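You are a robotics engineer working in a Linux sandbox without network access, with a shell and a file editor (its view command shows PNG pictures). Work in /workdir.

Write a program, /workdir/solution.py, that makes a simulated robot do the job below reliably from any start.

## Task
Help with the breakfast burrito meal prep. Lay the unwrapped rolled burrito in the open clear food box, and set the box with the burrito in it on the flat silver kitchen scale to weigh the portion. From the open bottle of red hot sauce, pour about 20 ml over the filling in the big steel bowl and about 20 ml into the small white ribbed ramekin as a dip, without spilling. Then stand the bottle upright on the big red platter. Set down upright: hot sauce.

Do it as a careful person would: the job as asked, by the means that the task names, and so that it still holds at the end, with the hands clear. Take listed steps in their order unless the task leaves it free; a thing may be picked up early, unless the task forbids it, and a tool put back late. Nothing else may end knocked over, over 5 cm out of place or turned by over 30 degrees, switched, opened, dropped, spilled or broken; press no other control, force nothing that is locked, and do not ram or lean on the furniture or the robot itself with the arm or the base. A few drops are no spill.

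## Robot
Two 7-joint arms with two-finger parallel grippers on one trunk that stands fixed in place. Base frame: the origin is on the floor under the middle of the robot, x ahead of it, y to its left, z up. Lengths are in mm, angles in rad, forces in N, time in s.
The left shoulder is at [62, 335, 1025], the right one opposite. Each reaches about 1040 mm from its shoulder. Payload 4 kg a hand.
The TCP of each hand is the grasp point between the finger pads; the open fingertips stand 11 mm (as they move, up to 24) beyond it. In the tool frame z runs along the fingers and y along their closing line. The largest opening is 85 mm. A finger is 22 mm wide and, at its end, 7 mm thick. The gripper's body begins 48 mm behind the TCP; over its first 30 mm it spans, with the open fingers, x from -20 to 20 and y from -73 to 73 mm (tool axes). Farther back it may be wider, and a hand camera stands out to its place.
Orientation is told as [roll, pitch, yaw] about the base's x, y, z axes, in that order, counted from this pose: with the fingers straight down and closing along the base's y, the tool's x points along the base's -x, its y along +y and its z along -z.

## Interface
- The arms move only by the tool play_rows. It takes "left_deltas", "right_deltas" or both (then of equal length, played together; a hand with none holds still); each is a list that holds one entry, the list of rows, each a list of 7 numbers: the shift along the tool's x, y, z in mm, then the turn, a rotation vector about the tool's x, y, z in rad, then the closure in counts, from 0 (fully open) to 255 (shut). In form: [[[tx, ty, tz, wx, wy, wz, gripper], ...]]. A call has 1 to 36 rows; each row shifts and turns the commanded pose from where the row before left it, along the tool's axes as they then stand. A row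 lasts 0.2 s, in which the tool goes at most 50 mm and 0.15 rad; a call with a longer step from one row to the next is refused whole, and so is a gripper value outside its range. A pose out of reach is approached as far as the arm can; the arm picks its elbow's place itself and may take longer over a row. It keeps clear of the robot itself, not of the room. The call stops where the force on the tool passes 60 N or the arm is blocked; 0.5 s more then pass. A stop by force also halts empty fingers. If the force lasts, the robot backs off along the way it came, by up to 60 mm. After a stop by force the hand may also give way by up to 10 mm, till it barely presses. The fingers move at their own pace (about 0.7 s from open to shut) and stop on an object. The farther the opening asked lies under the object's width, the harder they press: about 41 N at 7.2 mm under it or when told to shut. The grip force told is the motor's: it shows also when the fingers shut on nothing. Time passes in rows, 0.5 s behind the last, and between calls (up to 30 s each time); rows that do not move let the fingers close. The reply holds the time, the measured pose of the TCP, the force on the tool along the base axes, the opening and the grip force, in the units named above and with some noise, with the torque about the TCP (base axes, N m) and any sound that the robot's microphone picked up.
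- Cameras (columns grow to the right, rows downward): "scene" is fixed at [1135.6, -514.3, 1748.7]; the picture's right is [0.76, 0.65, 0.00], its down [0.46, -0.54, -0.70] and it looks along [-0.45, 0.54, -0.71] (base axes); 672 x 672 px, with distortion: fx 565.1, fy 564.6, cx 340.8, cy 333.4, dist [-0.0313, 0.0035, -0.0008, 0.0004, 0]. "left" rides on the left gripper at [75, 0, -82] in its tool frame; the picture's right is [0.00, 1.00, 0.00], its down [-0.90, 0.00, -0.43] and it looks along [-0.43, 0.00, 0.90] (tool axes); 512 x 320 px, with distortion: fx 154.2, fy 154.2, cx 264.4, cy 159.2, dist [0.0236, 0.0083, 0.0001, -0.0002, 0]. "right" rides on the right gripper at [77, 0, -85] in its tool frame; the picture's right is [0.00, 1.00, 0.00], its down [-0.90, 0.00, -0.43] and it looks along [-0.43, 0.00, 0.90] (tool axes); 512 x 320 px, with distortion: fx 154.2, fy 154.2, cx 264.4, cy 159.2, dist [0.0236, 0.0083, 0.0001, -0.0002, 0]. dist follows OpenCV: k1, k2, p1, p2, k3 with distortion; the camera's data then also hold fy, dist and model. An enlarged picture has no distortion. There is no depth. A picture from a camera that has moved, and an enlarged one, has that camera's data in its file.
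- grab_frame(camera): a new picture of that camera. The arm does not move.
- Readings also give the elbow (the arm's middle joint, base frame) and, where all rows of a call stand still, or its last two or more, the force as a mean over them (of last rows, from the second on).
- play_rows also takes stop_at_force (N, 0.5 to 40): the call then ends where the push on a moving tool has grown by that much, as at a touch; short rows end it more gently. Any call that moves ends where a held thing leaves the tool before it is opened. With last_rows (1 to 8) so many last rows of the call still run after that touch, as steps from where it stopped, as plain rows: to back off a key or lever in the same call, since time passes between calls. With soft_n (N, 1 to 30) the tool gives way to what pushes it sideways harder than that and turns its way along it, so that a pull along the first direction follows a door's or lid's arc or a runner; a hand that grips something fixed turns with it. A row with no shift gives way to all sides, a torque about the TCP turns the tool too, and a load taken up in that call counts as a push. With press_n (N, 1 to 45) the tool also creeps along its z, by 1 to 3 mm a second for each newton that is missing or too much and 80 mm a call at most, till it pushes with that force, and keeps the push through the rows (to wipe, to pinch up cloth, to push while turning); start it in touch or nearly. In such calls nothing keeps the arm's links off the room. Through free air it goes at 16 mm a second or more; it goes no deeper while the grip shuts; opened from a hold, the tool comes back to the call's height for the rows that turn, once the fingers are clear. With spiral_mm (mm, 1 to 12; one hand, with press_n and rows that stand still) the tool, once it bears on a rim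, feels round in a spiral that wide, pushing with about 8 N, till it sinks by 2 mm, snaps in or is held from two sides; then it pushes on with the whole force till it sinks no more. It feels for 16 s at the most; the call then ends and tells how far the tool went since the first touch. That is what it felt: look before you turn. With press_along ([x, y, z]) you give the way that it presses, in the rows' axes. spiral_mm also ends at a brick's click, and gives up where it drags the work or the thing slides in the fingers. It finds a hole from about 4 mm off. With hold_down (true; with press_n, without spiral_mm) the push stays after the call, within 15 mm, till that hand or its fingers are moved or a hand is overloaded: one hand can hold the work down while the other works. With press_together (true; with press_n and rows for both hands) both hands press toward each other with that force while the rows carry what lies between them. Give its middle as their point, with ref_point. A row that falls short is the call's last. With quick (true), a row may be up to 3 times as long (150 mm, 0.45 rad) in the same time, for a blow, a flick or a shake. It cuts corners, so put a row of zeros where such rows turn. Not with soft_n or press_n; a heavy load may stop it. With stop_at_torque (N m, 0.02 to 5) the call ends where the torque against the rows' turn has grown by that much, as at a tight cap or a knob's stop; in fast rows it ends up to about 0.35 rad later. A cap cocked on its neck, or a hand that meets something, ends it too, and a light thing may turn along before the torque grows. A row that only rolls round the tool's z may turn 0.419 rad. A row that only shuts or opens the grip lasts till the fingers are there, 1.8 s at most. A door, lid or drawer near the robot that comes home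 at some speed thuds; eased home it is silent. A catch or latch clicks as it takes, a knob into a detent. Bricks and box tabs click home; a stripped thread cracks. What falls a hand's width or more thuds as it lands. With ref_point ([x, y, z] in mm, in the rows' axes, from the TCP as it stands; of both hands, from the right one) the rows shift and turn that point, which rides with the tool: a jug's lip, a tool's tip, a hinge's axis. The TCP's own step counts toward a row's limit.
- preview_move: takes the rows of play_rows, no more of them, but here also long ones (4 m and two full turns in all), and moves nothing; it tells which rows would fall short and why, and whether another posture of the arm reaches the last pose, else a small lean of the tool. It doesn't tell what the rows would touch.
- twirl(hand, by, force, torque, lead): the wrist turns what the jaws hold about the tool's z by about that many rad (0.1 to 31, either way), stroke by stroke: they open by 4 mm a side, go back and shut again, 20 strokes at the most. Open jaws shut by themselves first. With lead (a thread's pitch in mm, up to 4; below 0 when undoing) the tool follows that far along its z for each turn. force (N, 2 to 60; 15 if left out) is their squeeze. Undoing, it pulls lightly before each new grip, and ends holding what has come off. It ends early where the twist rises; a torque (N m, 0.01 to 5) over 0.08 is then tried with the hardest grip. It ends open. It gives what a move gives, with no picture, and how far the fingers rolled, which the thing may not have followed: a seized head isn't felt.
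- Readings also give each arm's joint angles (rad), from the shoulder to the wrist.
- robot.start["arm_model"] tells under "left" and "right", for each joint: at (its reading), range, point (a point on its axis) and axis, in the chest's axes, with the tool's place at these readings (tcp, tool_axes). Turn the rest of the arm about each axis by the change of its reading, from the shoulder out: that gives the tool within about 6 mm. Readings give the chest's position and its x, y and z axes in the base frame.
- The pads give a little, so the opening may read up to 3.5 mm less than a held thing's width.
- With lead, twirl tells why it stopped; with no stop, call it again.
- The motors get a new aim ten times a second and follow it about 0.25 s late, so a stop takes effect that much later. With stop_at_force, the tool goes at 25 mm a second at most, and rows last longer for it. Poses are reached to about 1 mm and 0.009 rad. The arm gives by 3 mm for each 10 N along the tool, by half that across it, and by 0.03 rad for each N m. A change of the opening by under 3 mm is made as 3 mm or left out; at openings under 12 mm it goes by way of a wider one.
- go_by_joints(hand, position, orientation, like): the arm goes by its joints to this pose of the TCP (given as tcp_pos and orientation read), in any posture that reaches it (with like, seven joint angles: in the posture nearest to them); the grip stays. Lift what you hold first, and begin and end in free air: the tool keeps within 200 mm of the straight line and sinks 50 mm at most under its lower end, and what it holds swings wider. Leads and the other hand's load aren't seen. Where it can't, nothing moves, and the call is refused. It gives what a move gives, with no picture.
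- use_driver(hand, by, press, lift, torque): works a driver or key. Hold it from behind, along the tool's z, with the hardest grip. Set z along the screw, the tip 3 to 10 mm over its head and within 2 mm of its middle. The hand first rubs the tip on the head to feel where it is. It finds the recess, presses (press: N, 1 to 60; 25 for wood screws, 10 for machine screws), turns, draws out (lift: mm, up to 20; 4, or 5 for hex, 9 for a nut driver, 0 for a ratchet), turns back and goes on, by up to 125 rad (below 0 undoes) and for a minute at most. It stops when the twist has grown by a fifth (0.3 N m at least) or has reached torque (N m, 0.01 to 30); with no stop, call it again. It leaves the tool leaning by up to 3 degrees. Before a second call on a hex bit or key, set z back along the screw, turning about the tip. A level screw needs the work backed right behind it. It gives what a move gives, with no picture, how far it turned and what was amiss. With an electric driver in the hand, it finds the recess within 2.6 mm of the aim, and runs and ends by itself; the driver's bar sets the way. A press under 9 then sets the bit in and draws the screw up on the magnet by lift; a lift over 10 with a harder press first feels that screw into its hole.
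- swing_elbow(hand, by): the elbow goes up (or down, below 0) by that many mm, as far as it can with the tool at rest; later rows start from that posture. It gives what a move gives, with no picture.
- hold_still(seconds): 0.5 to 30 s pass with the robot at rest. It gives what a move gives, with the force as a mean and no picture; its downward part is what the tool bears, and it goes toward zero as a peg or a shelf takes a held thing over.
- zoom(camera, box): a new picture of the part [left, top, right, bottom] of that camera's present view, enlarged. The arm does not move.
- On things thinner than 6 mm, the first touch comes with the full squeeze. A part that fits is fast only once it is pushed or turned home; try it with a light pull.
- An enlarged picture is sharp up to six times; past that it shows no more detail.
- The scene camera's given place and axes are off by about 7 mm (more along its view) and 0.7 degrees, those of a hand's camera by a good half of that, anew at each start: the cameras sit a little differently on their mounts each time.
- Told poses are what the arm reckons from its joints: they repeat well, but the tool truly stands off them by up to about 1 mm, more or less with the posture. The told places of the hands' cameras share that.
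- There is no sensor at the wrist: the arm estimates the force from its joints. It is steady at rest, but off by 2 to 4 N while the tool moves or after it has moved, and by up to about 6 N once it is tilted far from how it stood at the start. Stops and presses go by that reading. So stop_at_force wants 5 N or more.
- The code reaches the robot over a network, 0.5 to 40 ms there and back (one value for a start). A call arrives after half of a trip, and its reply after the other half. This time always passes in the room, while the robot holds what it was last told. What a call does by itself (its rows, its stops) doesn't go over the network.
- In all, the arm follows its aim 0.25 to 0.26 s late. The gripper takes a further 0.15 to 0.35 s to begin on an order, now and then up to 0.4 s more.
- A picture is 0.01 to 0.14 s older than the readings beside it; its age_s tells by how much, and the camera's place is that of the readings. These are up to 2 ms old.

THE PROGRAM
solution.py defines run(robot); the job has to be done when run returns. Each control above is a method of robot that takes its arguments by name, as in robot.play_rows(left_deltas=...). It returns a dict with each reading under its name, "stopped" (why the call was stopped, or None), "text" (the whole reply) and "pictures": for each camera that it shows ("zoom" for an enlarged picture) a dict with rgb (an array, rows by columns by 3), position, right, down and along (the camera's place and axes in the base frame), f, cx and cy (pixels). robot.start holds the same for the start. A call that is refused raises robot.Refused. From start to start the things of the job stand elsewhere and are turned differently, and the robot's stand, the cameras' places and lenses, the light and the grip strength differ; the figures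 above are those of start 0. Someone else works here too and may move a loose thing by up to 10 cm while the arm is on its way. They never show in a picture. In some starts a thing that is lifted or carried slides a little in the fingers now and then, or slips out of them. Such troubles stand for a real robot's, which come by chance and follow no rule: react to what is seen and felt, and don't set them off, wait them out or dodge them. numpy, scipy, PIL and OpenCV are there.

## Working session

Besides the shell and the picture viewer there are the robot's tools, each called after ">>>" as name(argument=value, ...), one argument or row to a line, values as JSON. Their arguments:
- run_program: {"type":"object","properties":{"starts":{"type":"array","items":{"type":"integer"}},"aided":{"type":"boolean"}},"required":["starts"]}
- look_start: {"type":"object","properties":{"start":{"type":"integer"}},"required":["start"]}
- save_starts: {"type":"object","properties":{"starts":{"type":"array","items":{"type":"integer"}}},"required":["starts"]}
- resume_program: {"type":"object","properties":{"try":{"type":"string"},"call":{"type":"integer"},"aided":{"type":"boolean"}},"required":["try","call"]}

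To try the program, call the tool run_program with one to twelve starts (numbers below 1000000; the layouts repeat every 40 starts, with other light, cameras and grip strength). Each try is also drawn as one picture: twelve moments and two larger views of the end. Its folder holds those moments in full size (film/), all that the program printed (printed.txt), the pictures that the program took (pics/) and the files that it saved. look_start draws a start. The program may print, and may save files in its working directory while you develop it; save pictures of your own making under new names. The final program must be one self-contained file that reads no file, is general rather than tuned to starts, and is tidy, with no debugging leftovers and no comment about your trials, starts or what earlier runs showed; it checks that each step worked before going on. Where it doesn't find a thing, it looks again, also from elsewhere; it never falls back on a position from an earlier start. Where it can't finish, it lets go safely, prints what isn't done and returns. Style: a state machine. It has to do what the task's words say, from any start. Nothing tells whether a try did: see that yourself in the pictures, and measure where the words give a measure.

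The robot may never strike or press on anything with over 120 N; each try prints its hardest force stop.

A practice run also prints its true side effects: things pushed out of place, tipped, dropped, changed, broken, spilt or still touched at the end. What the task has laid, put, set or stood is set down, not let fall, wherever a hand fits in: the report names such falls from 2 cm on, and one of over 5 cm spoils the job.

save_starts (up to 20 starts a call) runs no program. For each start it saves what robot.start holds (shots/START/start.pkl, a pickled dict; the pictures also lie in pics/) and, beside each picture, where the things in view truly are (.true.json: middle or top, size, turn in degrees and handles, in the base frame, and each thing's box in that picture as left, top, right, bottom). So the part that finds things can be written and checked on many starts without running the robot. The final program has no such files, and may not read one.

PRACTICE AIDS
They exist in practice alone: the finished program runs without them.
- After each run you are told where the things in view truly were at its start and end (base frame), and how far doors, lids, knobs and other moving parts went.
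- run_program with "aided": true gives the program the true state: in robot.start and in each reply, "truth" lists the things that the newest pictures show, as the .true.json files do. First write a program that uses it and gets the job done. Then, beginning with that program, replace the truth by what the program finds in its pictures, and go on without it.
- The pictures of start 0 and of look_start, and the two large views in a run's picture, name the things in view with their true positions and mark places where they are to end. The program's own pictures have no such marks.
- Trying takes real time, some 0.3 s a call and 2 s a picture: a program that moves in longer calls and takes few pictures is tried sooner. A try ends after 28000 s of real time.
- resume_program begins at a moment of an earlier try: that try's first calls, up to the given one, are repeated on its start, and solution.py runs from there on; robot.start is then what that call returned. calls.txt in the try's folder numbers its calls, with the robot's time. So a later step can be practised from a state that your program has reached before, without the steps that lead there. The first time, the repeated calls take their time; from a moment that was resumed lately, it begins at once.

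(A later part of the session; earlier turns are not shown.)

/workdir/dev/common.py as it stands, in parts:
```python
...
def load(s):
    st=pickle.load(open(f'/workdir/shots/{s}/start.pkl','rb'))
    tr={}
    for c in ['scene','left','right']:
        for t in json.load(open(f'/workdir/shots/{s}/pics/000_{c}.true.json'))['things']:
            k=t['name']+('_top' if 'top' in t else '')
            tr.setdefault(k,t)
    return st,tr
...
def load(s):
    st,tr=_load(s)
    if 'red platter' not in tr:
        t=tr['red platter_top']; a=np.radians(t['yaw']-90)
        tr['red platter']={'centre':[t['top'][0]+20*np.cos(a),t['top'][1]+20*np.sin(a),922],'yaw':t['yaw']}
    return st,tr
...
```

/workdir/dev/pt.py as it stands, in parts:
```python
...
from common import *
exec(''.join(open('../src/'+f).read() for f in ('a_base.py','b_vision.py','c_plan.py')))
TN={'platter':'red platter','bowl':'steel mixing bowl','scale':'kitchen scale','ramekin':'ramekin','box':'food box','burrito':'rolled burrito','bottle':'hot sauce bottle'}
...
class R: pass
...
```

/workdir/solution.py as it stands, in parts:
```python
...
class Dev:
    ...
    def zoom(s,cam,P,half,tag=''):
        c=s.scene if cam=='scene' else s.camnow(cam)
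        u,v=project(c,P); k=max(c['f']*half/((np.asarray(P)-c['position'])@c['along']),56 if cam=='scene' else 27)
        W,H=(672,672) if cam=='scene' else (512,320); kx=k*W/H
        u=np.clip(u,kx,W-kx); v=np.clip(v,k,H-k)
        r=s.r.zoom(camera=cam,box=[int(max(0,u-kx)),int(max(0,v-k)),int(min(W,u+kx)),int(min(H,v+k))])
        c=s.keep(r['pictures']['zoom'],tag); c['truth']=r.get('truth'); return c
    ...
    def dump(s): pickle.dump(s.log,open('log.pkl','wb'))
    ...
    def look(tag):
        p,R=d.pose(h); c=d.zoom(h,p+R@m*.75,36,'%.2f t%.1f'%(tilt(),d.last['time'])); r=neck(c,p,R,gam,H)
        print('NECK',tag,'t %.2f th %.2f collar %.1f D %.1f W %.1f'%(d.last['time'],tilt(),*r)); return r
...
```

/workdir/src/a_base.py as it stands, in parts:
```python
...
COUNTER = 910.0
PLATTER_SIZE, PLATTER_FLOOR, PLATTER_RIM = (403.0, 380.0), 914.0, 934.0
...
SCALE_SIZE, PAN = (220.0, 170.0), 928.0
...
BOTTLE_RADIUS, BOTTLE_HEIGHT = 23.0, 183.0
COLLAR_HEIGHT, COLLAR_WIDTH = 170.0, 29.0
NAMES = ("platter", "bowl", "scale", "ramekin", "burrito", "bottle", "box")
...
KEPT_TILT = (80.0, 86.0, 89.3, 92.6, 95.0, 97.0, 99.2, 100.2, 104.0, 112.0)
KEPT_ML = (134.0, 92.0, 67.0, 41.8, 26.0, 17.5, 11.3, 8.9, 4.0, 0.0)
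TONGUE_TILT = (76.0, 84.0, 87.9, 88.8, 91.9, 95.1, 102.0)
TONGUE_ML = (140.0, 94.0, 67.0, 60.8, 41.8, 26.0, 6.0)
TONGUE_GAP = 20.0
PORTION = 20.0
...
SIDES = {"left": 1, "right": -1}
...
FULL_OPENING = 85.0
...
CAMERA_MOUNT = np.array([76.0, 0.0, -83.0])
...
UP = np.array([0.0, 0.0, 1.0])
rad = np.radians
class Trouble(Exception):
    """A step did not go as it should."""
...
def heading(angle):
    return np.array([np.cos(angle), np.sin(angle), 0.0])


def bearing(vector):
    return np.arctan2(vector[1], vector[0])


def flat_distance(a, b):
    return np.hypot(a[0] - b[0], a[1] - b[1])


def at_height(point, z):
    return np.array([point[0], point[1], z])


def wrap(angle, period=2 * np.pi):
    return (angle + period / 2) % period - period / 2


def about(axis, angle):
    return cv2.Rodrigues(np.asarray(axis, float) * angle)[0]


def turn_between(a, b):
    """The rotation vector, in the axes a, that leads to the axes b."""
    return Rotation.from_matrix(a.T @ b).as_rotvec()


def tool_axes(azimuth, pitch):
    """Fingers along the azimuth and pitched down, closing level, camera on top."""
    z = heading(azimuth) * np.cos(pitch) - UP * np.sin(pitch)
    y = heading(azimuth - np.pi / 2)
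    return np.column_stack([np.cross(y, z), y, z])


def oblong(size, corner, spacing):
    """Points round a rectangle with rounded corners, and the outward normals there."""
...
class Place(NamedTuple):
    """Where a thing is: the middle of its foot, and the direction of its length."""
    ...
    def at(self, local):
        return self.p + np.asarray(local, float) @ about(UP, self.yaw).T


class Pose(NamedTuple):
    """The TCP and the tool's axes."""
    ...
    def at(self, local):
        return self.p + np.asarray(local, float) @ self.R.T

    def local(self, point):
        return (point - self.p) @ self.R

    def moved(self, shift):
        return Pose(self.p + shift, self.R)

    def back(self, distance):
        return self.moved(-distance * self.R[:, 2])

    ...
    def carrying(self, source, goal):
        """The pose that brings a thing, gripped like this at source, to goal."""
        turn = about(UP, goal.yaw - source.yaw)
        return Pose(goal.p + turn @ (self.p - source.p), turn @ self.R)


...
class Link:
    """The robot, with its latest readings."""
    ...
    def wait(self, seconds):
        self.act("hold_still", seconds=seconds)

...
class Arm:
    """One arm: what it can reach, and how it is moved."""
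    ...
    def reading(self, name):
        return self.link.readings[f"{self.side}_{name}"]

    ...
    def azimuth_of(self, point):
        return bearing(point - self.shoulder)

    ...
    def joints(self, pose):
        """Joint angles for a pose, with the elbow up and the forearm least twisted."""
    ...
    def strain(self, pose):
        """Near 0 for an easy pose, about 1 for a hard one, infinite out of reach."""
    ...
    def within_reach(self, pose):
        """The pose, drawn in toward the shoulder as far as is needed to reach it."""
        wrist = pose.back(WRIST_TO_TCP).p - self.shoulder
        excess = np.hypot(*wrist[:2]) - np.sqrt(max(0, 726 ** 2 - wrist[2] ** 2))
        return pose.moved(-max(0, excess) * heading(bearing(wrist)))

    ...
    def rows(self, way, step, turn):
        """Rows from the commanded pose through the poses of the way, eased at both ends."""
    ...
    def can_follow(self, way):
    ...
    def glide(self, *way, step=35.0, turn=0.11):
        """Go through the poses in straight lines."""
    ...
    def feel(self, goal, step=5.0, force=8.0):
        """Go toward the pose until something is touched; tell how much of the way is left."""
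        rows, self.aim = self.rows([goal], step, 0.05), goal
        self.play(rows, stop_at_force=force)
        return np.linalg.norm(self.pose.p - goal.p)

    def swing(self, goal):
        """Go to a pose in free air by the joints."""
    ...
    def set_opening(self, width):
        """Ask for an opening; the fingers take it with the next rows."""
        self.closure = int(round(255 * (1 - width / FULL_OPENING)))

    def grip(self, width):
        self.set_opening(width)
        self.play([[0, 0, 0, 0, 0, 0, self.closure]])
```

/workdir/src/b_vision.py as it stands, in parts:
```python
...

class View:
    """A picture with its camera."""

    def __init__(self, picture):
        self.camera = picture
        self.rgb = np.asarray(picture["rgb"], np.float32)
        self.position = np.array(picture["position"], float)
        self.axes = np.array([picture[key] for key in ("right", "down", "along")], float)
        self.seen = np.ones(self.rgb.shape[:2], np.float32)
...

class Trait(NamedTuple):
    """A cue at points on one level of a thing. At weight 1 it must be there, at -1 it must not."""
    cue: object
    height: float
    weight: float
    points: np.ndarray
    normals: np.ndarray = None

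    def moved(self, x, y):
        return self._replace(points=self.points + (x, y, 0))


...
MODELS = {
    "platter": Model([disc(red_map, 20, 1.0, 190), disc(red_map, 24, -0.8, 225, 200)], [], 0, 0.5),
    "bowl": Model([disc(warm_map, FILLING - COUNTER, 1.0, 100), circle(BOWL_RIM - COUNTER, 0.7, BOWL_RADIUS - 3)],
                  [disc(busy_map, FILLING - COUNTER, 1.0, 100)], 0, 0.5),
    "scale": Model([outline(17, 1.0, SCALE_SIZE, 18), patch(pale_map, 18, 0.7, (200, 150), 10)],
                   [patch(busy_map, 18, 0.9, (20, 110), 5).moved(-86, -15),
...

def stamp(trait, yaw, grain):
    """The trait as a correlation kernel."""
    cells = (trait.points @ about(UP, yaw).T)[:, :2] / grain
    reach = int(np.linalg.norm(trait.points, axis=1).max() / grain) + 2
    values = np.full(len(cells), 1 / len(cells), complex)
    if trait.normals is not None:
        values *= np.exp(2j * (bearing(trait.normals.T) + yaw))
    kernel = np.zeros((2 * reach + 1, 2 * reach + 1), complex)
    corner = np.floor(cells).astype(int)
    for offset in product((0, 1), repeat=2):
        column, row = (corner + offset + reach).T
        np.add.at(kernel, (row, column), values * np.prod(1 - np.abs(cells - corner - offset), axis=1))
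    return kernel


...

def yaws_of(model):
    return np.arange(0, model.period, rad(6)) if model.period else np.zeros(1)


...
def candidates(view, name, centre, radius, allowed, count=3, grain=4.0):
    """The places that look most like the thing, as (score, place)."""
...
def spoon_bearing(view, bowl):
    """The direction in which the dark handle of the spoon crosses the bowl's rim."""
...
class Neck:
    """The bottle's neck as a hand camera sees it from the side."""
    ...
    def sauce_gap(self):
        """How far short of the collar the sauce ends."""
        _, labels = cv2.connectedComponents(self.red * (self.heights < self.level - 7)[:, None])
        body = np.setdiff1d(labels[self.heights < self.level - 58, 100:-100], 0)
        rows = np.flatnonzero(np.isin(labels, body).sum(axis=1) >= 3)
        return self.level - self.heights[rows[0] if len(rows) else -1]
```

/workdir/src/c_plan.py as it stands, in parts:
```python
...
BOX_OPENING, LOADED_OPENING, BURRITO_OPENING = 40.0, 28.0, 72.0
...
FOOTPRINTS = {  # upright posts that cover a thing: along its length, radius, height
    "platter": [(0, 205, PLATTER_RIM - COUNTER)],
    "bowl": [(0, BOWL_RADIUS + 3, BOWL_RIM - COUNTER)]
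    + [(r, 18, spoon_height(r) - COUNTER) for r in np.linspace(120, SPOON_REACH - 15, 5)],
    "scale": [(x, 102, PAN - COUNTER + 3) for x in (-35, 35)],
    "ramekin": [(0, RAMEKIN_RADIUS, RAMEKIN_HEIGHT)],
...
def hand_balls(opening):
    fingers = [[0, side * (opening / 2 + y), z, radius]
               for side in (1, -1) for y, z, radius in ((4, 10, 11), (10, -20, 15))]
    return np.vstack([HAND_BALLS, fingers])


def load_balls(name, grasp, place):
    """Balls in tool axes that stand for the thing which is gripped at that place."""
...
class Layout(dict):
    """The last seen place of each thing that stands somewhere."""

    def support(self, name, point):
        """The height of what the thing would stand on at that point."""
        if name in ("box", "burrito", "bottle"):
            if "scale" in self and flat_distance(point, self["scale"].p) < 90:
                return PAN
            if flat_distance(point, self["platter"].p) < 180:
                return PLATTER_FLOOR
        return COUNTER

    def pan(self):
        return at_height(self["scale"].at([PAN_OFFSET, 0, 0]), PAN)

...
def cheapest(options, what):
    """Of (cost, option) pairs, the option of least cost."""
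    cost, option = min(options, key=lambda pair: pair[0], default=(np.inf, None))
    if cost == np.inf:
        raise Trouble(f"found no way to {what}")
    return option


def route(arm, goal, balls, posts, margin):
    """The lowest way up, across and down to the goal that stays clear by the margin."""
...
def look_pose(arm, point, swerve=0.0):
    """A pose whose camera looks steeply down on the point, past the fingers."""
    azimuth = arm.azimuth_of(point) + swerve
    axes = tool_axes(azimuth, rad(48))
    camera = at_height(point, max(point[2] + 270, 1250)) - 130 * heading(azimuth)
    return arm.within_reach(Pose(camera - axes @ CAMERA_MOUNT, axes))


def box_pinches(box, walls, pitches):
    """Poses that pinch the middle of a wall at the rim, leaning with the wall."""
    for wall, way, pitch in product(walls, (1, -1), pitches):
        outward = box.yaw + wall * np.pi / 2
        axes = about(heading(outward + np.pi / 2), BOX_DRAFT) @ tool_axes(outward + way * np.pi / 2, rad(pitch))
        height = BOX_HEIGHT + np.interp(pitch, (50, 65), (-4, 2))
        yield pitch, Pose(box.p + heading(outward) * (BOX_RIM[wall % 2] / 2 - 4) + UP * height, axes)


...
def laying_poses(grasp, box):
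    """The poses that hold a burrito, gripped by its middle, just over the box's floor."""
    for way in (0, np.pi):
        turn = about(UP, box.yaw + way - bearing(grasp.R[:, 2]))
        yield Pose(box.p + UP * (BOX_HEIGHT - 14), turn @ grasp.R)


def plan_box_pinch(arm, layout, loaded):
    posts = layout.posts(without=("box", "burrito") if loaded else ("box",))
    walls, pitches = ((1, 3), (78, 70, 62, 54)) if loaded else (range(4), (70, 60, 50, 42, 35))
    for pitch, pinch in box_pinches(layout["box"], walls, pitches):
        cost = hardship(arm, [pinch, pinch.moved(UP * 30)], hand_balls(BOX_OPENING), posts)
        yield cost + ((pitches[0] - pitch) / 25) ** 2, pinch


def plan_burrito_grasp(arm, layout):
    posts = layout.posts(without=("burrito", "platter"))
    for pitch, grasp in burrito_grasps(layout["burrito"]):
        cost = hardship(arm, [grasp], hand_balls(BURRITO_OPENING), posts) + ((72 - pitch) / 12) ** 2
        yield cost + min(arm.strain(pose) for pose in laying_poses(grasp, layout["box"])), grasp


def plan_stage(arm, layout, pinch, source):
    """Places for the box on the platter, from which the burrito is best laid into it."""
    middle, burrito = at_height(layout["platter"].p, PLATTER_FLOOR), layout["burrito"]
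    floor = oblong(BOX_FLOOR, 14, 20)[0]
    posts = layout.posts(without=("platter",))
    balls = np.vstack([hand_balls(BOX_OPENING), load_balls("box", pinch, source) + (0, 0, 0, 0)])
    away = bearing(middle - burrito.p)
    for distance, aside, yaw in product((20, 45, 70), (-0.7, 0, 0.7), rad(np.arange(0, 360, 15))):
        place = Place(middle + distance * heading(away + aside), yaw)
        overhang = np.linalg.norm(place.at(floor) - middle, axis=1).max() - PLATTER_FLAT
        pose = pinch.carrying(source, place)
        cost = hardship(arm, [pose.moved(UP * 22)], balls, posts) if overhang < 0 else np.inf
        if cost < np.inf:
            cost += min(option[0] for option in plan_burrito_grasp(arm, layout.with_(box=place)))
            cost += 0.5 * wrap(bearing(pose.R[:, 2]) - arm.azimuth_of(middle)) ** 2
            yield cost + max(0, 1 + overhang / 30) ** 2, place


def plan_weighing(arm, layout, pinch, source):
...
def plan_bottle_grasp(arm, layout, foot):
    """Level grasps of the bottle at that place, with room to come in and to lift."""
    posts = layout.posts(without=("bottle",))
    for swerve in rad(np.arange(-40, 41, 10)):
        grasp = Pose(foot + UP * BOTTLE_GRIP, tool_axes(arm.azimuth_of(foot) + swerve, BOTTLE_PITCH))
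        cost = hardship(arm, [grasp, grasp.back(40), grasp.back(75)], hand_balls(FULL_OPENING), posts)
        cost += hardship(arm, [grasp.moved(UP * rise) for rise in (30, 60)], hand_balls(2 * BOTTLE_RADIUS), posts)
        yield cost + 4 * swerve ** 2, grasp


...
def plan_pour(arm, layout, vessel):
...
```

```bash
cd /workdir/src && python - <<'E'
s=open('c_plan.py').read()
s=s.replace("np.arange(-40, 41, 10)","np.arange(-90, 91, 10)").replace("yield cost + 4 * swerve ** 2, grasp","yield cost + 2 * swerve ** 2, grasp").replace('load_balls("box", pinch, source) + (0, 0, 0, 0)','load_balls("box", pinch, source)')
s=s.replace('''def box_pinches(''','''def overview_pose(arm, point):
    """A pose whose camera looks straight down from high over the point."""
    axes = tool_axes(arm.azimuth_of(point), rad(60))
    return arm.within_reach(Pose(at_height(point, COUNTER + 490) - axes @ CAMERA_MOUNT, axes))


def rest_pose(arm):
    azimuth = arm.sign * rad(55)
    return Pose(at_height(arm.shoulder + 400 * heading(azimuth), 1230), tool_axes(azimuth, rad(65)))


def box_pinches(''')
open('c_plan.py','w').write(s)
s=open('b_vision.py').read()
a=s.index('class View'); b=s.index('class Trait')
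s=s[:a]+'''class Camera:
    """A camera's place and lens."""

    def __init__(self, picture, shift=None):
        self.lens = picture
        self.size = np.array(np.shape(picture["rgb"])[1::-1])
        self.position = np.array(picture["position"], float)
        self.axes = np.array([picture[key] for key in ("right", "down", "along")], float)
        if shift:
            before, after = shift
            self.position = after.at(before.local(self.position))
            self.axes = self.axes @ before.R @ after.R.T

    def project(self, points):
        """The pixels of the points; those out of view come to lie outside the picture."""
        x, y, depth = np.moveaxis((points - self.position) @ self.axes.T, -1, 0)
        x, y = (np.clip(value / np.maximum(depth, 1e-3), -8, 8) for value in (x, y))
        if self.lens.get("dist") is not None:
            k1, k2, p1, p2, k3 = self.lens["dist"]
            r2 = np.minimum(x * x + y * y, 4)
            gain = 1 + k1 * r2 + k2 * r2 ** 2 + k3 * r2 ** 3
            x, y = (x * gain + 2 * p1 * x * y + p2 * (r2 + 2 * x * x),
                    y * gain + 2 * p2 * x * y + p1 * (r2 + 2 * y * y))
        f = self.lens["f"]
        return np.stack([self.lens["cx"] + f * x, self.lens["cy"] + self.lens.get("fy", f) * y], -1)

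    def box_round(self, points):
        """The part of the picture that holds the points: left, top, right, bottom."""
        pixels = self.project(points)
        low = np.clip(pixels.min(axis=0), 0, self.size - 60)
        return [*low, *np.clip(pixels.max(axis=0), low + 60, self.size)]


class View(Camera):
    """A picture with its camera."""

    def __init__(self, picture):
        super().__init__(picture)
        self.rgb = np.asarray(picture["rgb"], np.float32)
        self.seen = np.ones(self.rgb.shape[:2], np.float32)

    def hide(self, points):
        """Mark what lies behind the hull of the points as out of sight."""
        cv2.fillConvexPoly(self.seen, cv2.convexHull(self.project(points).astype(np.int32)), 0)

    def hide_gripper(self, pose, opening):
        inner = opening / 2 - 2
        parts = [[(13, inner, 25), (13, inner + 13, 25), (17, inner, -22), (17, inner + 24, -18)],
                 [(21, inner, -20), (21, inner + 26, -18), (21, 76, -48), (21, 76, -85), (21, 8, -75)],
                 [(22, 0, -50), (22, 45, -50), (40, 0, -85), (40, 45, -85)]]
        for part, side in product(parts, (1, -1)):
            self.hide(pose.at(np.vstack([np.array(part) * (face, side, 1) for face in (1, -1)])))

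    def sample(self, points):
        """The colours at a grid of points, and whether each of them is in sight."""
        pixels = self.project(points).astype(np.float32)
        return (cv2.remap(self.rgb, pixels, None, cv2.INTER_LINEAR, borderMode=cv2.BORDER_REPLICATE),
                cv2.remap(self.seen, pixels, None, cv2.INTER_NEAREST))

    def from_above(self, centre, cells, grain):
        """The level plane through centre, with x along the columns and y along the rows."""
        x, y = np.meshgrid(*[np.arange(-cells, cells + 1) * grain] * 2)
        return self.sample(centre + np.stack([x, y, 0 * x], -1))


'''+s[b:]
a=s.index('def stamp'); b=s.index('def yaws_of')
s=s[:a]+'''def stamps(trait, yaw, grain):
    """The trait as correlation kernels: one for its points, two more for an outline's direction."""
    cells = (trait.points @ about(UP, yaw).T)[:, :2] / grain
    reach = int(np.linalg.norm(trait.points, axis=1).max() / grain) + 2
    values = [np.ones(len(cells))]
    if trait.normals is not None:
        doubled = 2 * (bearing(trait.normals.T) + yaw)
        values += [np.cos(doubled), np.sin(doubled)]
    kernels = np.zeros((len(values), 2 * reach + 1, 2 * reach + 1), np.float32)
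    corner = np.floor(cells).astype(int)
    for offset, (kernel, value) in product(product((0, 1), repeat=2), zip(kernels, values)):
        column, row = (corner + offset + reach).T
        np.add.at(kernel, (row, column), value * np.prod(1 - np.abs(cells - corner - offset), axis=1) / len(cells))
    return kernels


def scores(view, traits, centre, radius, grain, yaws):
    """How well the traits fit at each yaw and each cell of a square round the centre."""
    cells, split = int(radius / grain), 3 if grain > 2 else 1
    total = np.ones((len(yaws), 2 * cells + 1, 2 * cells + 1), np.float32)
    for trait in traits:
        border = int(np.linalg.norm(trait.points, axis=1).max() / grain) + 3
        size, inside = 2 * (cells + border) + 1, (slice(border, -border),) * 2
        rgb, seen = view.from_above(centre + UP * trait.height, size * split // 2, grain / split)
        cue = trait.cue(rgb, grain / split) * seen
        maps = [seen, cue] if trait.normals is None else [seen, cue.real, cue.imag]
        seen, *maps = (cv2.resize(part.astype(np.float32), (size, size), interpolation=cv2.INTER_AREA) for part in maps)
        for layer, yaw in zip(total, yaws):
            kernels = stamps(trait, yaw, grain)
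            share = sum(cv2.filter2D(part, -1, kernel) for part, kernel in zip(maps, kernels[-len(maps):]))
            share /= np.maximum(0.6, cv2.filter2D(seen, -1, kernels[0]))
            layer *= 1 - max(trait.weight, 0) + trait.weight * np.clip(share[inside], 0, 1)
    return total


'''+s[b:]
open('b_vision.py','w').write(s)
E
cat > d_job.py <<'E'


# --------------------------------------------------------------------- the job

class Load(NamedTuple):
    """A thing in the hand: the grasp, and the place from which it was taken."""
    name: str
    grasp: Pose
    source: Place

    def pose_for(self, place):
        return self.grasp.carrying(self.source, place)

    def balls(self, opening):
        return np.vstack([hand_balls(opening), load_balls(self.name, self.grasp, self.source)])

    def point(self, height):
        """A point over the thing's foot, in tool axes."""
        return self.grasp.local(self.source.p + UP * height)


class State(Enum):
    SURVEY = auto()
    CHOOSE = auto()
    TAKE_BOX = auto()
    STAGE_BOX = auto()
    TAKE_BURRITO = auto()
    LAY_BURRITO = auto()
    WEIGH_BOX = auto()
    TAKE_BOTTLE = auto()
    POUR = auto()
    STAND_BOTTLE = auto()
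    INSPECT = auto()
    RECOVER = auto()
    FINISH = auto()


GOALS = {
    "boxed": "lay the burrito in the box",
    "weighed": "set the box on the scale",
    "bowl": "pour sauce over the filling",
    "ramekin": "pour sauce into the ramekin",
    "stood": "stand the bottle on the platter",
}
MOST_TROUBLES, MOST_VISITS = 12, 8
OVERVIEWS = [[(-110, -280), (-110, 280)], [(60, -200), (60, 200), (-200, 0)]]   # ahead and left of the platter


class Job:
    def __init__(self, robot):
        self.link = Link(robot)
        self.arms = [Arm(self.link, side) for side in SIDES]
        self.mounts = {arm: (self.link.picture(arm.side), arm.pose) for arm in self.arms}
        self.arm = self.arms[0]         # the one that works
        self.resting = set()
        self.layout = Layout()
        self.leads = {}                 # for each thing, other places where it may be
        self.load = None
        self.reached = set()            # goals, and "staged" once the box stands by the burrito
        self.to_keep = {}               # for each vessel, the ml to stay in the bottle after its portion
        self.collar = None              # the bottle's collar in tool axes, as last seen

    def run(self):
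        state, visits = State.SURVEY, Counter()
        while state is not State.FINISH:
            visits[state] += 1
            if state not in (State.CHOOSE, State.RECOVER) and visits[state] > MOST_VISITS:
                break
            try:
                state = getattr(self, state.name.lower())()
            except Trouble as trouble:
                print(f"{state.name}: {trouble}")
                state = State.RECOVER if visits[State.RECOVER] < MOST_TROUBLES else State.FINISH
        self.finish()

    # ---- moving

    def use(self, arm):
        """Work with this arm, the other being out of its way."""
        for other in self.arms:
            if other is not arm and other not in self.resting:
                self.travel(rest_pose(other), other)
                self.resting.add(other)
        self.resting.discard(arm)
        self.arm = arm

    def nearer_arm(self, point):
        return min(self.arms, key=lambda arm: flat_distance(arm.shoulder, point) - 350 * (arm is self.arm))

    def best_arm(self, plan, what):
        """The arm and the option that a plan rates best, the working arm being preferred."""
        return cheapest(((cost + 1.5 * (arm is not self.arm), (arm, option))
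                         for arm in self.arms for cost, option in plan(arm)), what)

    def travel(self, goal, arm=None):
        """Take the empty hand to a pose, over whatever stands between."""
        arm = arm or self.arm
        way = route(arm, goal, hand_balls(FULL_OPENING), self.layout.posts(floor=COUNTER + 70), 30)
        now, then = np.array(arm.reading("joint angles")), arm.joints(goal)
        if now[5] * then[5] > 0 and np.abs(now - then)[4:].max() < 2.0 and arm.can_follow(way):
            arm.glide(*way)
            return
        start, end = (arm.within_reach(Pose(at_height(pose.p, max(pose.p[2], 1200)), pose.R)) for pose in way[:2])
        if start.p[2] > arm.aim.p[2] + 5:
            arm.glide(start)
        arm.swing(end)
        arm.glide(way[1], goal)

    def carry(self, goal):
        """Take the load to a pose, low over whatever stands between."""
        balls = self.load.balls(self.arm.reading("width"))
        self.arm.glide(*route(self.arm, goal, balls, self.layout.posts(floor=COUNTER + 12), 14), step=25, turn=0.08)
        self.check_hold()

    def holding(self):
        width, force = self.arm.reading("width"), self.arm.reading("gripper_force")
        least, most = {"box": (3, 16), "burrito": (24, 50), "bottle": (41, 49)}[self.load.name]
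        return least < width < most and force > 1.5

    def check_hold(self):
        if not self.holding():
            raise Trouble(f"the {self.load.name} is not in the fingers")

    def lift(self, name, height):
        """Raise the thing that the fingers have closed on."""
        self.load = Load(name, self.arm.aim, self.layout.pop(name))
        self.check_hold()
        self.arm.glide(self.arm.aim.moved(UP * height), step=8)
        self.check_hold()

    def lower(self, place):
        """Bring the load down on a place, till it is felt to stand."""
        pose = self.load.pose_for(place)
        self.arm.glide(pose.moved(UP * 14), step=10)
        if self.arm.feel(pose.moved(UP * -1.5), step=3) > 14:
            raise Trouble(f"something is under the {self.load.name}")

    def release(self, place, opening, retreat):
        self.layout[self.load.name], self.load = place, None
        self.arm.grip(opening)
        self.arm.glide(*retreat(self.arm.aim), step=15)

    # ---- seeing

    def hand_view(self, points):
        """What the working hand's camera shows round the points."""
        arm, (picture, pose) = self.arm, self.mounts[self.arm]
        view = View(self.link.picture(arm.side, Camera(picture, (pose, arm.pose)).box_round(points)))
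        view.hide_gripper(arm.pose, arm.reading("width"))
        return view

    def survey_from(self, spots):
        """Look down from spots round the platter, and note where each thing seems to be."""
        views = [View(self.link.picture("scene"))]
        self.note_leads("platter", views + [View(picture) for picture, _ in self.mounts.values()])
        platter = self.leads["platter"][0].p
        for spot in spots:
            point = Place(platter, bearing(platter)).at([*spot, 0])
            self.use(min(self.arms, key=lambda arm: flat_distance(arm.shoulder, point)))
            self.travel(overview_pose(self.arm, point))
            ahead = Place(point, self.arm.azimuth_of(point))
            views.append(self.hand_view(ahead.at([(x, y, 0) for x in (-100, 650) for y in (-330, 330)])))
        return views

    def note_leads(self, name, views):
        centre, radius = (self.layout["platter"].p, 600) if name != "platter" else (np.array([650, 0, COUNTER]), 600)
        found = [pair for view in views
                 for pair in candidates(view, name, centre, radius, lambda points: self.layout.is_free(name, points))]
        found.sort(key=lambda pair: -pair[0])
        self.leads[name] = [self.layout.settled(name, place) for _, place in found]

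    def sight(self, name, guess=None, radius=120):
        """Look for the thing near where it should be, from where the hand is; tell if it is there."""
        place = guess or self.layout[name]
        reach = radius + max(abs(x) + size for x, size, _ in FOOTPRINTS[name][:3])
        top = max(trait.height for trait in MODELS[name].shape)
        view = self.hand_view(np.vstack([place.p + oblong((2 * reach,) * 2, reach, 60)[0] + UP * z for z in (0, top)]))
        score, found = fit(view, name, place, radius)
        if self.layout.settled(name, found).p[2] != place.p[2]:
            score, found = fit(view, name, self.layout.settled(name, found), 20)
        if score < MODELS[name].enough:
            return False
        if name == "bowl":
            found = Place(found.p, guess.yaw if self.load else spoon_bearing(view, found))
        self.layout[name] = found
        return True

    def guesses(self, name):
        """Places at which to look for the thing, each with a side from which to look."""
        if name in self.layout:
            place = self.layout[name]
            yield from ((place, rad(swerve)) for swerve in (0, 45, -45))
        for spots in OVERVIEWS:
            self.note_leads(name, self.survey_from(spots))
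            yield from ((place, 0) for place in self.leads[name][:3])

    def locate(self, name):
        """Find the thing from close by, with an empty hand."""
        for guess, swerve in self.guesses(name):
            self.use(self.nearer_arm(guess.p))
            self.arm.set_opening(FULL_OPENING)
            self.travel(look_pose(self.arm, guess.p, swerve))
            if self.sight(name, guess):
                return
        raise Trouble(f"the {name} was not found")

    def stays(self, name, distance=15.0, turn=rad(8)):
        """Look at the thing again; tell if it is still about where it was seen."""
        before = self.layout[name]
        if not self.sight(name, before):
            raise Trouble(f"the {name} is no longer in sight")
        after, period = self.layout[name], MODELS[name].period
        return flat_distance(before.p, after.p) < distance and (not period or abs(after.yaw - before.yaw) < turn)

    def approach(self, name, plan, opening, hover):
        """Bring a hand before the thing, following it if it is moved; give the pose that grips it."""
        self.locate(name)
        for _ in range(4):
            before = self.layout[name]
            arm, grasp = self.best_arm(plan, f"grip the {name}")
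            self.use(arm)
            arm.set_opening(opening)
            self.travel(hover(grasp))
            if self.stays(name):
                return grasp.carrying(before, self.layout[name])
        raise Trouble(f"the {name} does not stay in its place")

    def close_in(self, name, grasp, early=5.0):
        """Go the last of the way to a grasp, stopping at a touch."""
        self.arm.glide(grasp.back(45), step=15)
        if self.arm.feel(grasp) > early:
            self.arm.glide(self.arm.aim.back(45), step=15)
            raise Trouble(f"the fingers met something on the way to the {name}")

    # ---- the states

    def survey(self):
        views = self.survey_from(OVERVIEWS[0])
        for name in NAMES:
            self.note_leads(name, views)
            self.layout[name] = self.leads[name][0]
        self.layout["bowl"] = Place(self.layout["bowl"].p, spoon_bearing(
            min(views, key=lambda view: np.linalg.norm(view.position - self.layout["bowl"].p)), self.layout["bowl"]))
        return State.CHOOSE

    def choose(self):
        if len(self.layout) < len(NAMES):
            return State.SURVEY
        if "boxed" not in self.reached:
            return State.TAKE_BURRITO if "staged" in self.reached else State.TAKE_BOX
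        if "weighed" not in self.reached:
            return State.TAKE_BOX
        if self.vessels() or "stood" not in self.reached:
            return State.TAKE_BOTTLE
        return State.INSPECT

    def vessels(self):
        return [vessel for vessel in ("bowl", "ramekin") if vessel not in self.reached]

    def take_box(self):
        loaded = "boxed" in self.reached
        for name in ("scale",) if loaded else ("burrito", "platter"):
            self.locate(name)
        pinch = self.approach("box", lambda arm: plan_box_pinch(arm, self.layout, loaded),
                              LOADED_OPENING if loaded else BOX_OPENING, lambda pose: pose.back(75).moved(UP * 15))
        self.close_in("box", pinch)
        self.arm.grip(0)
        self.lift("box", 25)
        return State.WEIGH_BOX if loaded else State.STAGE_BOX

    def set_box(self, place, opening):
        self.lower(place)
        self.release(place, opening, lambda pose: [pose.back(75).moved(UP * 15)])
        if not self.stays("box", 25, rad(15)):
            raise Trouble("the box is not where it was set down")

    def stage_box(self):
        place = cheapest(plan_stage(self.arm, self.layout, *self.load[1:]), "set the box by the burrito")
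        self.carry(self.load.pose_for(place).moved(UP * 36))
        self.set_box(place, BOX_OPENING)
        self.reached.add("staged")
        return State.CHOOSE

    def take_burrito(self):
        grasp = self.approach("burrito", lambda arm: plan_burrito_grasp(arm, self.layout),
                              BURRITO_OPENING, lambda pose: pose.back(80))
        self.close_in("burrito", grasp, early=10)
        for width in np.arange(44.4, 26, -3.2):
            self.arm.grip(width)
            if self.arm.reading("gripper_force") > 3.3:
                break
        self.lift("burrito", 30)
        return State.LAY_BURRITO

    def lay_burrito(self):
        for _ in range(4):
            poses = list(laying_poses(self.load.grasp, self.layout["box"]))
            pose = cheapest(((self.arm.strain(pose) + np.linalg.norm(turn_between(self.arm.aim.R, pose.R)), pose)
                             for pose in poses), "reach into the box")
            before = self.layout["box"]
            self.carry(pose.moved(UP * 68))
            if self.stays("box"):
                break
        else:
            raise Trouble("the box does not stay in its place")
        box = self.layout["box"]
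        pose = pose.carrying(before, box)
        self.arm.glide(pose.moved(UP * 55), step=10)
        if self.arm.feel(pose, force=6) > 10:
            self.arm.glide(pose.moved(UP * 68), step=10)
            raise Trouble("the burrito met something on its way into the box")
        width = FULL_OPENING * (1 - self.arm.closure / 255)
        self.release(box, width + 6.4, lambda pose: [pose.moved(UP * 45), pose.moved(UP * 110)])
        if not (self.sight("box") and self.sight("burrito") and self.layout.boxed()):
            raise Trouble("the burrito is not seen in the box")
        self.reached.add("boxed")
        return State.CHOOSE

    def weigh_box(self):
        self.layout.pop("burrito", None)
        for _ in range(4):
            before = self.layout["scale"]
            place = cheapest(plan_weighing(self.arm, self.layout, *self.load[1:]), "reach the scale")
            self.carry(self.load.pose_for(place).moved(UP * 30))
            if self.stays("scale"):
                break
        else:
            raise Trouble("the scale does not stay in its place")
        place = Place(self.layout.pan(), place.yaw + self.layout["scale"].yaw - before.yaw)
        self.layout["burrito"] = place
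        self.set_box(place, LOADED_OPENING)
        self.reached.add("weighed")
        return State.CHOOSE

    def take_bottle(self):
        for vessel in self.vessels()[::-1]:
            self.locate(vessel)
        pours = {arm: [min((cost for cost, _ in plan_pour(arm, self.layout, vessel)), default=np.inf)
                       for vessel in self.vessels()] for arm in self.arms}

        def plan(arm):
            later = sum(pours[arm][:1]) + min(6, sum(pours[arm][1:]))
            return ((cost + later, grasp) for cost, grasp in plan_bottle_grasp(arm, self.layout, self.layout["bottle"].p))

        grasp = self.approach("bottle", plan, FULL_OPENING, lambda pose: pose.back(75).moved(UP * 100))
        self.arm.glide(grasp.back(70), step=20)
        foot = self.layout["bottle"].p
        collar = self.neck(foot, UP).collar
        if collar is None or flat_distance(collar, foot) > 20:
            raise Trouble("the bottle is not before the fingers")
        self.layout["bottle"] = Place(at_height(collar, foot[2]))
        self.close_in("bottle", grasp.moved(self.layout["bottle"].p - foot))
        self.arm.grip(0)
        self.reached.discard("stood")
        self.collar = None
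        self.lift("bottle", 20)
        self.watch_bottle()
        return State.POUR if self.vessels() else State.STAND_BOTTLE

    def neck(self, foot, axis):
        heights = np.array([[105], [200]])
        across = self.arm.pose.R[:, 1]
        return Neck(self.hand_view(np.vstack([foot + heights * axis + side * 25 * across for side in (1, -1)])), foot, axis)

    def bottle_axis(self):
        return self.arm.pose.R @ (self.load.point(1) - self.load.point(0))

    def tilt(self):
        return np.degrees(np.arccos(self.bottle_axis()[2]))

    def watch_bottle(self):
        """Look at the bottle in the hand."""
        self.check_hold()
        pose = self.arm.pose
        neck = self.neck(pose.at(self.load.point(0)), self.bottle_axis())
        if neck.collar is None:
            raise Trouble("the bottle's neck is not in sight")
        self.collar = pose.local(neck.collar)
        return neck

    def reach_vessel(self, vessel):
        """Bring the bottle, half tipped, over the vessel; give the way to pour, or None if there is none."""
        for _ in range(4):
            mouth, before = self.load.point(BOTTLE_HEIGHT), self.layout[vessel]
            balls, posts = self.load.balls(2 * BOTTLE_RADIUS), self.layout.posts(floor=COUNTER + 12)
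            for _, pour in sorted(plan_pour(self.arm, self.layout, vessel), key=lambda pair: pair[0])[:40]:
                way = pour.way(self.arm, mouth, (0, 15, 30, 45, 60, 75, 90, 99))
                lead = route(self.arm, way[0], balls, posts, 14)
                if self.arm.can_follow(lead + way[1:]):
                    break
            else:
                return None
            self.arm.glide(*lead, *way[1:4], step=25, turn=0.08)
            self.watch_bottle()
            if self.stays(vessel, 15 if vessel == "ramekin" else 25):
                return pour._replace(spot=pour.spot + self.layout[vessel].p - before.p)
            self.arm.glide(*way[2::-1], step=25, turn=0.08)
        raise Trouble(f"the {vessel} does not stay in its place")

    def tip(self, pour, *tilts):
        self.arm.glide(*pour.way(self.arm, self.load.point(BOTTLE_HEIGHT), tilts), step=25, turn=0.07)

    def gauge(self, pour):
        """Tip the bottle till the sauce creeps into its neck; give the tilt at which it does."""
        self.tip(pour, 60, 72)
        asked, last = 72.0, None
        while asked < 103:
            gap, tilt = self.watch_bottle().sauce_gap(), self.tilt()
            if gap <= TONGUE_GAP:
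                if last is None:
                    raise Trouble("the sauce cannot be made out in the bottle's neck")
                return np.interp(TONGUE_GAP, (max(gap, 12), last[0]), (tilt, last[1]))
            last = gap, tilt
            asked += np.interp(gap, (30, 34, 39, 43, 48), (0.45, 0.7, 1.4, 2.2, 4))
            self.tip(pour, asked)
        raise Trouble("no sauce comes into the bottle's neck")

    def hold_tilt(self, pour, tilt):
        """Hold the bottle at a measured tilt till it has stopped running."""
        asked = tilt - 0.4
        for _ in range(5):
            self.tip(pour, asked)
            if abs(self.tilt() - tilt) < 0.15:
                break
            asked += 0.8 * (tilt - self.tilt())
        if self.watch_bottle().sauce_gap() > TONGUE_GAP:
            raise Trouble("the sauce does not run")
        self.link.wait(9)

    def pour(self):
        vessel = self.vessels()[0]
        pour = self.reach_vessel(vessel)
        if pour is None:
            return State.STAND_BOTTLE
        try:
            first = self.gauge(pour)
            self.to_keep.setdefault(vessel, np.interp(first, TONGUE_TILT, TONGUE_ML) - PORTION)
            self.hold_tilt(pour, np.interp(self.to_keep[vessel], KEPT_ML[::-1], KEPT_TILT[::-1]))
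            self.tip(pour, np.interp(self.to_keep[vessel] + PORTION, TONGUE_ML[::-1], TONGUE_TILT[::-1]))
            self.link.wait(3)
            if self.watch_bottle().sauce_gap() < 32:
                raise Trouble("the sauce in the bottle has not gone down by a portion")
            self.reached.add(vessel)
        finally:
            if self.holding():
                self.tip(pour, *[tilt for tilt in (75, 60, 45, 30, 15) if tilt < self.tilt()], 0)
        return State.POUR if self.vessels() else State.STAND_BOTTLE

    def stand_bottle(self):
        foot = at_height(self.layout["platter"].p, PLATTER_FLOOR)
        turn = bearing(self.arm.aim.R[:, 2])
        grasp = cheapest(((cost + 0.5 * wrap(bearing(pose.R[:, 2]) - turn) ** 2, pose)
                          for cost, pose in plan_bottle_grasp(self.arm, self.layout, foot)), "reach the platter")
        place = Place(foot, bearing(grasp.R[:, 2]) - bearing(self.load.grasp.R[:, 2]) + self.load.source.yaw)
        self.carry(self.load.pose_for(place).moved(UP * 40))
        self.watch_bottle()
        self.lower(place)
        self.release(Place(foot), FULL_OPENING, lambda pose: [pose.back(70)])
        collar = self.neck(foot, UP).collar
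        self.arm.glide(self.arm.aim.back(5).moved(UP * 100), step=20)
        if collar is None or np.linalg.norm(collar - foot - UP * COLLAR_HEIGHT) > 25:
            raise Trouble("the bottle is not seen standing where it was set down")
        self.reached.add("stood")
        return State.CHOOSE

    def inspect(self):
        """See that all is still as it was left."""
        for name in ("bottle", "platter", "scale", "box"):
            self.locate(name)
        self.sight("burrito", self.layout["box"])
        facts = {"boxed": self.layout.boxed(),
                 "weighed": flat_distance(self.layout["box"].p, self.layout.pan()) < 35,
                 "stood": flat_distance(self.layout["bottle"].p, self.layout["platter"].p) < 90}
        self.reached -= {goal for goal, holds in facts.items() if not holds}
        return State.FINISH if all(facts.values()) else State.CHOOSE

    def recover(self):
        """Get the hand empty and clear, so that the step can be begun again."""
        self.let_go()
        return State.CHOOSE

    def let_go(self):
        if self.load is None:
            return
        name, source = self.load.name, self.load.source
        if self.holding():
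            self.carry(self.load.grasp.moved(UP * 30))
            self.lower(source)
            place = source
        else:
            place = self.layout.settled(name, Place(self.arm.pose.at(self.load.point(0)), source.yaw))
        opening = {"box": BOX_OPENING, "burrito": BURRITO_OPENING, "bottle": FULL_OPENING}[name]
        self.release(place, opening, lambda pose: [pose.back(75)])

    def finish(self):
        try:
            self.let_go()
            self.travel(rest_pose(self.arm))
        except Trouble as trouble:
            print(f"FINISH: {trouble}")
        left = [text for goal, text in GOALS.items() if goal not in self.reached]
        print("Not done: " + "; ".join(left) if left else "The job is done.")


def run(robot):
    Job(robot).run()
E
python - <<'E'
s=open('/workdir/src/c_plan.py').read()
a=s.index('    def support('); b=s.index('    def pan(')
s=s[:a]+'''    def settled(self, name, place):
        """The place, at the height of what the thing would stand on there."""
        z = COUNTER
        if name in ("box", "burrito", "bottle"):
            for base, radius, top in (("platter", 180, PLATTER_FLOOR), ("scale", 90, PAN)):
                if base in self and flat_distance(place.p, self[base].p) < radius:
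                    z = top
        return Place(at_height(place.p, z), place.yaw)

    def is_free(self, name, points):
        """Whether a thing that has not been handled yet could be at each of the points."""
        earlier = () if name == "burrito" else NAMES[:NAMES.index(name)]
        others = Layout({other: self[other] for other in earlier if other in self})
        free = np.ones(points.shape[:-1], bool)
        for x, y, radius, _ in others.posts()[1:]:
            free &= np.hypot(points[..., 0] - x, points[..., 1] - y) > radius + (20 if radius > 50 else 0)
        return free

    def boxed(self):
        """Whether the burrito lies in the box."""
        box = self["box"]
        along, across, _ = np.abs((self["burrito"].p - box.p) @ about(UP, box.yaw))
        return along < 35 and across < 22 and abs(wrap(self["burrito"].yaw - box.yaw, np.pi)) < rad(30)

'''+s[b:]
open('/workdir/src/c_plan.py','w').write(s)
E
cat > /workdir/dev/aid.py <<'E'


# ===== development harness: truth beside vision, logging =====
import pickle, time
np.set_printoptions(precision=1,suppress=True,linewidth=170)
TN={'platter':'red platter','bowl':'steel mixing bowl','scale':'kitchen scale','ramekin':'ramekin','box':'food box','burrito':'rolled burrito','bottle':'hot sauce bottle'}
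LOG=[]; TRUTH={}; JOB=[None]
def absorb(r):
    for t in r.get('truth') or []:
        TRUTH[t['name']+('_top' if 'top' in t else '')]=t
def true_place(n):
    k=TN[n]; a=rad(TRUTH['steel mixing bowl']['yaw']-180)
    if n=='platter':
        t=TRUTH['red platter_top']; return Place(at_height(np.array(t['top'])+20*heading(rad(t['yaw']-90)),910.))
    if n=='scale':
        t=TRUTH['kitchen scale pan_top']; y=rad(t['yaw']+90); return Place(at_height(np.array(t['top'])-18*heading(y),910.),y)
    t=TRUTH[k]
    if n=='burrito':
        c=np.array(t['corners']); e=[c[1]-c[0]+c[2]-c[3],c[2]-c[1]+c[3]-c[0]]; e=max(e,key=np.linalg.norm)
        return Place(at_height(t['centre'],t['centre'][2]-18),bearing(e))
    return Place(at_height(t['centre'],t['foot_top_z'][0]),{'bowl':a+rad(-158),'box':rad(t['yaw'])}.get(n,0.))
def keep(pic,tag,**k):
    j=JOB[0]; d=dict(pic); d.update(tag=tag,truth=dict(TRUTH),read={a:b for a,b in j.link.readings.items() if a not in('pictures','text','arm_model','truth')},side=j.arm.side,load=j.load and j.load.name,**k); LOG.append(d)
_act=Link.act
def act(self,control,**a):
    s=_act(self,control,**a); absorb(self.readings); r=self.readings
    if s or 'sound' in r['text'] or 'heard' in r['text']: print('   STOP/SOUND t%.1f'%r['time'],s,[l for l in r['text'].split('\n') if 'sound' in l or 'heard' in l])
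    if control=='go_by_joints': print('   joints t%.1f'%r['time'],a['hand'],np.array(a['position']))
    return s
Link.act=act
LAST=[None]
def picture(self,camera,box=None):
    r=self.robot.grab_frame(camera=camera) if box is None else self.robot.zoom(camera=camera,box=[int(e) for e in box])
    absorb(r); LAST[0]=r['pictures'][camera if box is None else 'zoom']; return LAST[0]
Link.picture=picture
def err(n,pl):
    t=true_place(n); per=MODELS[n].period or (2*np.pi if n=='bowl' else 0)
    return pl.p-t.p,(np.degrees(wrap(pl.yaw-t.yaw,per)) if per else 0)
USE_TRUTH=True
_fit=fit; FIT=[None]
def fit(*a):
    FIT[0]=_fit(*a); return FIT[0]
_sight=Job.sight
def sight(self,name,guess=None,radius=120):
    g=guess or self.layout[name]; ok=_sight(self,name,guess,radius); keep(LAST[0],'sight',name=name,guess=(g.p,g.yaw))
    sc,pl=FIT[0]
    if not TRUTH: print('   sight t%.1f %s %s score %.2f'%(self.link.readings['time'],name,ok,sc),pl.p,'%.1f'%np.degrees(pl.yaw)); return ok
    if ok: pl=self.layout[name]
    e,y=err(name,pl); print('   sight t%.1f %s %s score %.2f err'%(self.link.readings['time'],name,ok,sc),e,'%.1f'%y)
    if USE_TRUTH:
        t=self.layout.settled(name,true_place(name)); per=MODELS[name].period
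        self.layout[name]=Place(t.p,g.yaw+wrap(t.yaw-g.yaw,np.pi) if per else t.yaw); return True
    return ok
Job.sight=sight
_nl=Job.note_leads
def note_leads(self,name,views):
    if name=='bowl':
        for v in views: keep(v.lens,'survey')
    if USE_TRUTH: self.leads[name]=[self.layout.settled(name,true_place(name))]; return
    _nl(self,name,views)
    if TRUTH: print('   lead',name,*err(name,self.leads[name][0]))
Job.note_leads=note_leads
_neck=Job.neck
def neck(self,foot,axis):
    n=_neck(self,foot,axis); keep(LAST[0],'neck',foot=foot,axis=axis); p=self.arm.pose; t=TRUTH.get('hot sauce bottle')
    print('   neck t%.1f tilt %.2f'%(self.link.readings['time'],np.degrees(np.arccos(axis[2]))),'None' if n.collar is None else '%s level %.1f gap %.1f'%(p.local(n.collar),n.level,n.sauce_gap()),'w',self.arm.reading('width'),('true %s tilt %s'%(p.local(np.array(t['centre'])),t['tilt']) if t else ''))
    return n
Job.neck=neck
def wrap_state(nm):
    f=getattr(Job,nm)
    def g(self):
        print('%s t%.1f real %.0f'%(nm.upper(),self.link.readings['time'],time.time()-T0),self.arm.side,np.round(self.arm.reading('joint angles'),2).tolist()); return f(self)
    setattr(Job,nm,g)
for s_ in State:
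    if s_ is not State.CHOOSE: wrap_state(s_.name.lower())
T0=time.time()
def run(robot):
    absorb(robot.start); JOB[0]=j=Job(robot)
    try: j.run()
    finally: pickle.dump(LOG,open('log.pkl','wb'))
E
cat > /workdir/build.sh <<'E'
#!/bin/sh
cd /workdir; cat src/a_base.py src/b_vision.py src/c_plan.py src/d_job.py "$@" > solution.py; python -c "exec(open('solution.py').read())" && wc -l solution.py
E
chmod +x /workdir/build.sh; /workdir/build.sh dev/aid.py; cd /workdir/dev;  python pt.py "[2,33,39,27,0]"
```

```text
1400 solution.py
2 r pinch 0.3 p59 | stage 0.2 off44 yaw-30 az-18| bur 0.2 p72 | pinch 0.0 p76 | weigh 0.1 135 || l b0.3 inf inf ; r b3.0 0.5(-62,1080) 0.0(-62,1010) ; 2s
33 r pinch 1.7 p42 | stage 0.3 off20 yaw-120 az-36| bur 0.2 p72 | pinch 0.0 p76 | weigh 0.1 135 || l binf inf inf ; r b2.2 0.5(-62,1080) 0.0(-62,1010) ; 2s
39 r pinch 1.3 p49 | stage 0.2 off20 yaw90 az-8| bur 0.2 p72 | pinch 0.0 p76 | weigh 0.1 135 || l b1.5 inf inf ; r b3.0 0.5(-62,1080) 0.0(-62,1010) ; 2s
27 l pinch 0.4 p59 | stage 0.2 off45 yaw75 az-27| bur 0.2 p72 | pinch 0.0 p76 | weigh 0.1 -180 || l b0.0 1.1(-75,1080) 0.0(-62,1010) ; r b1.5 1.0(-62,1080) inf ; 1s
0 l pinch 1.2 p49 | stage 0.3 off45 yaw-105 az-23| bur 0.3 p72 | pinch 0.0 p76 | weigh 0.2 0 || l b6.1 2.1(-75,1095) 0.0(-62,1010) ; r b0.2 0.8(-62,1080) 1.6(-75,1010) ; 1s
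```

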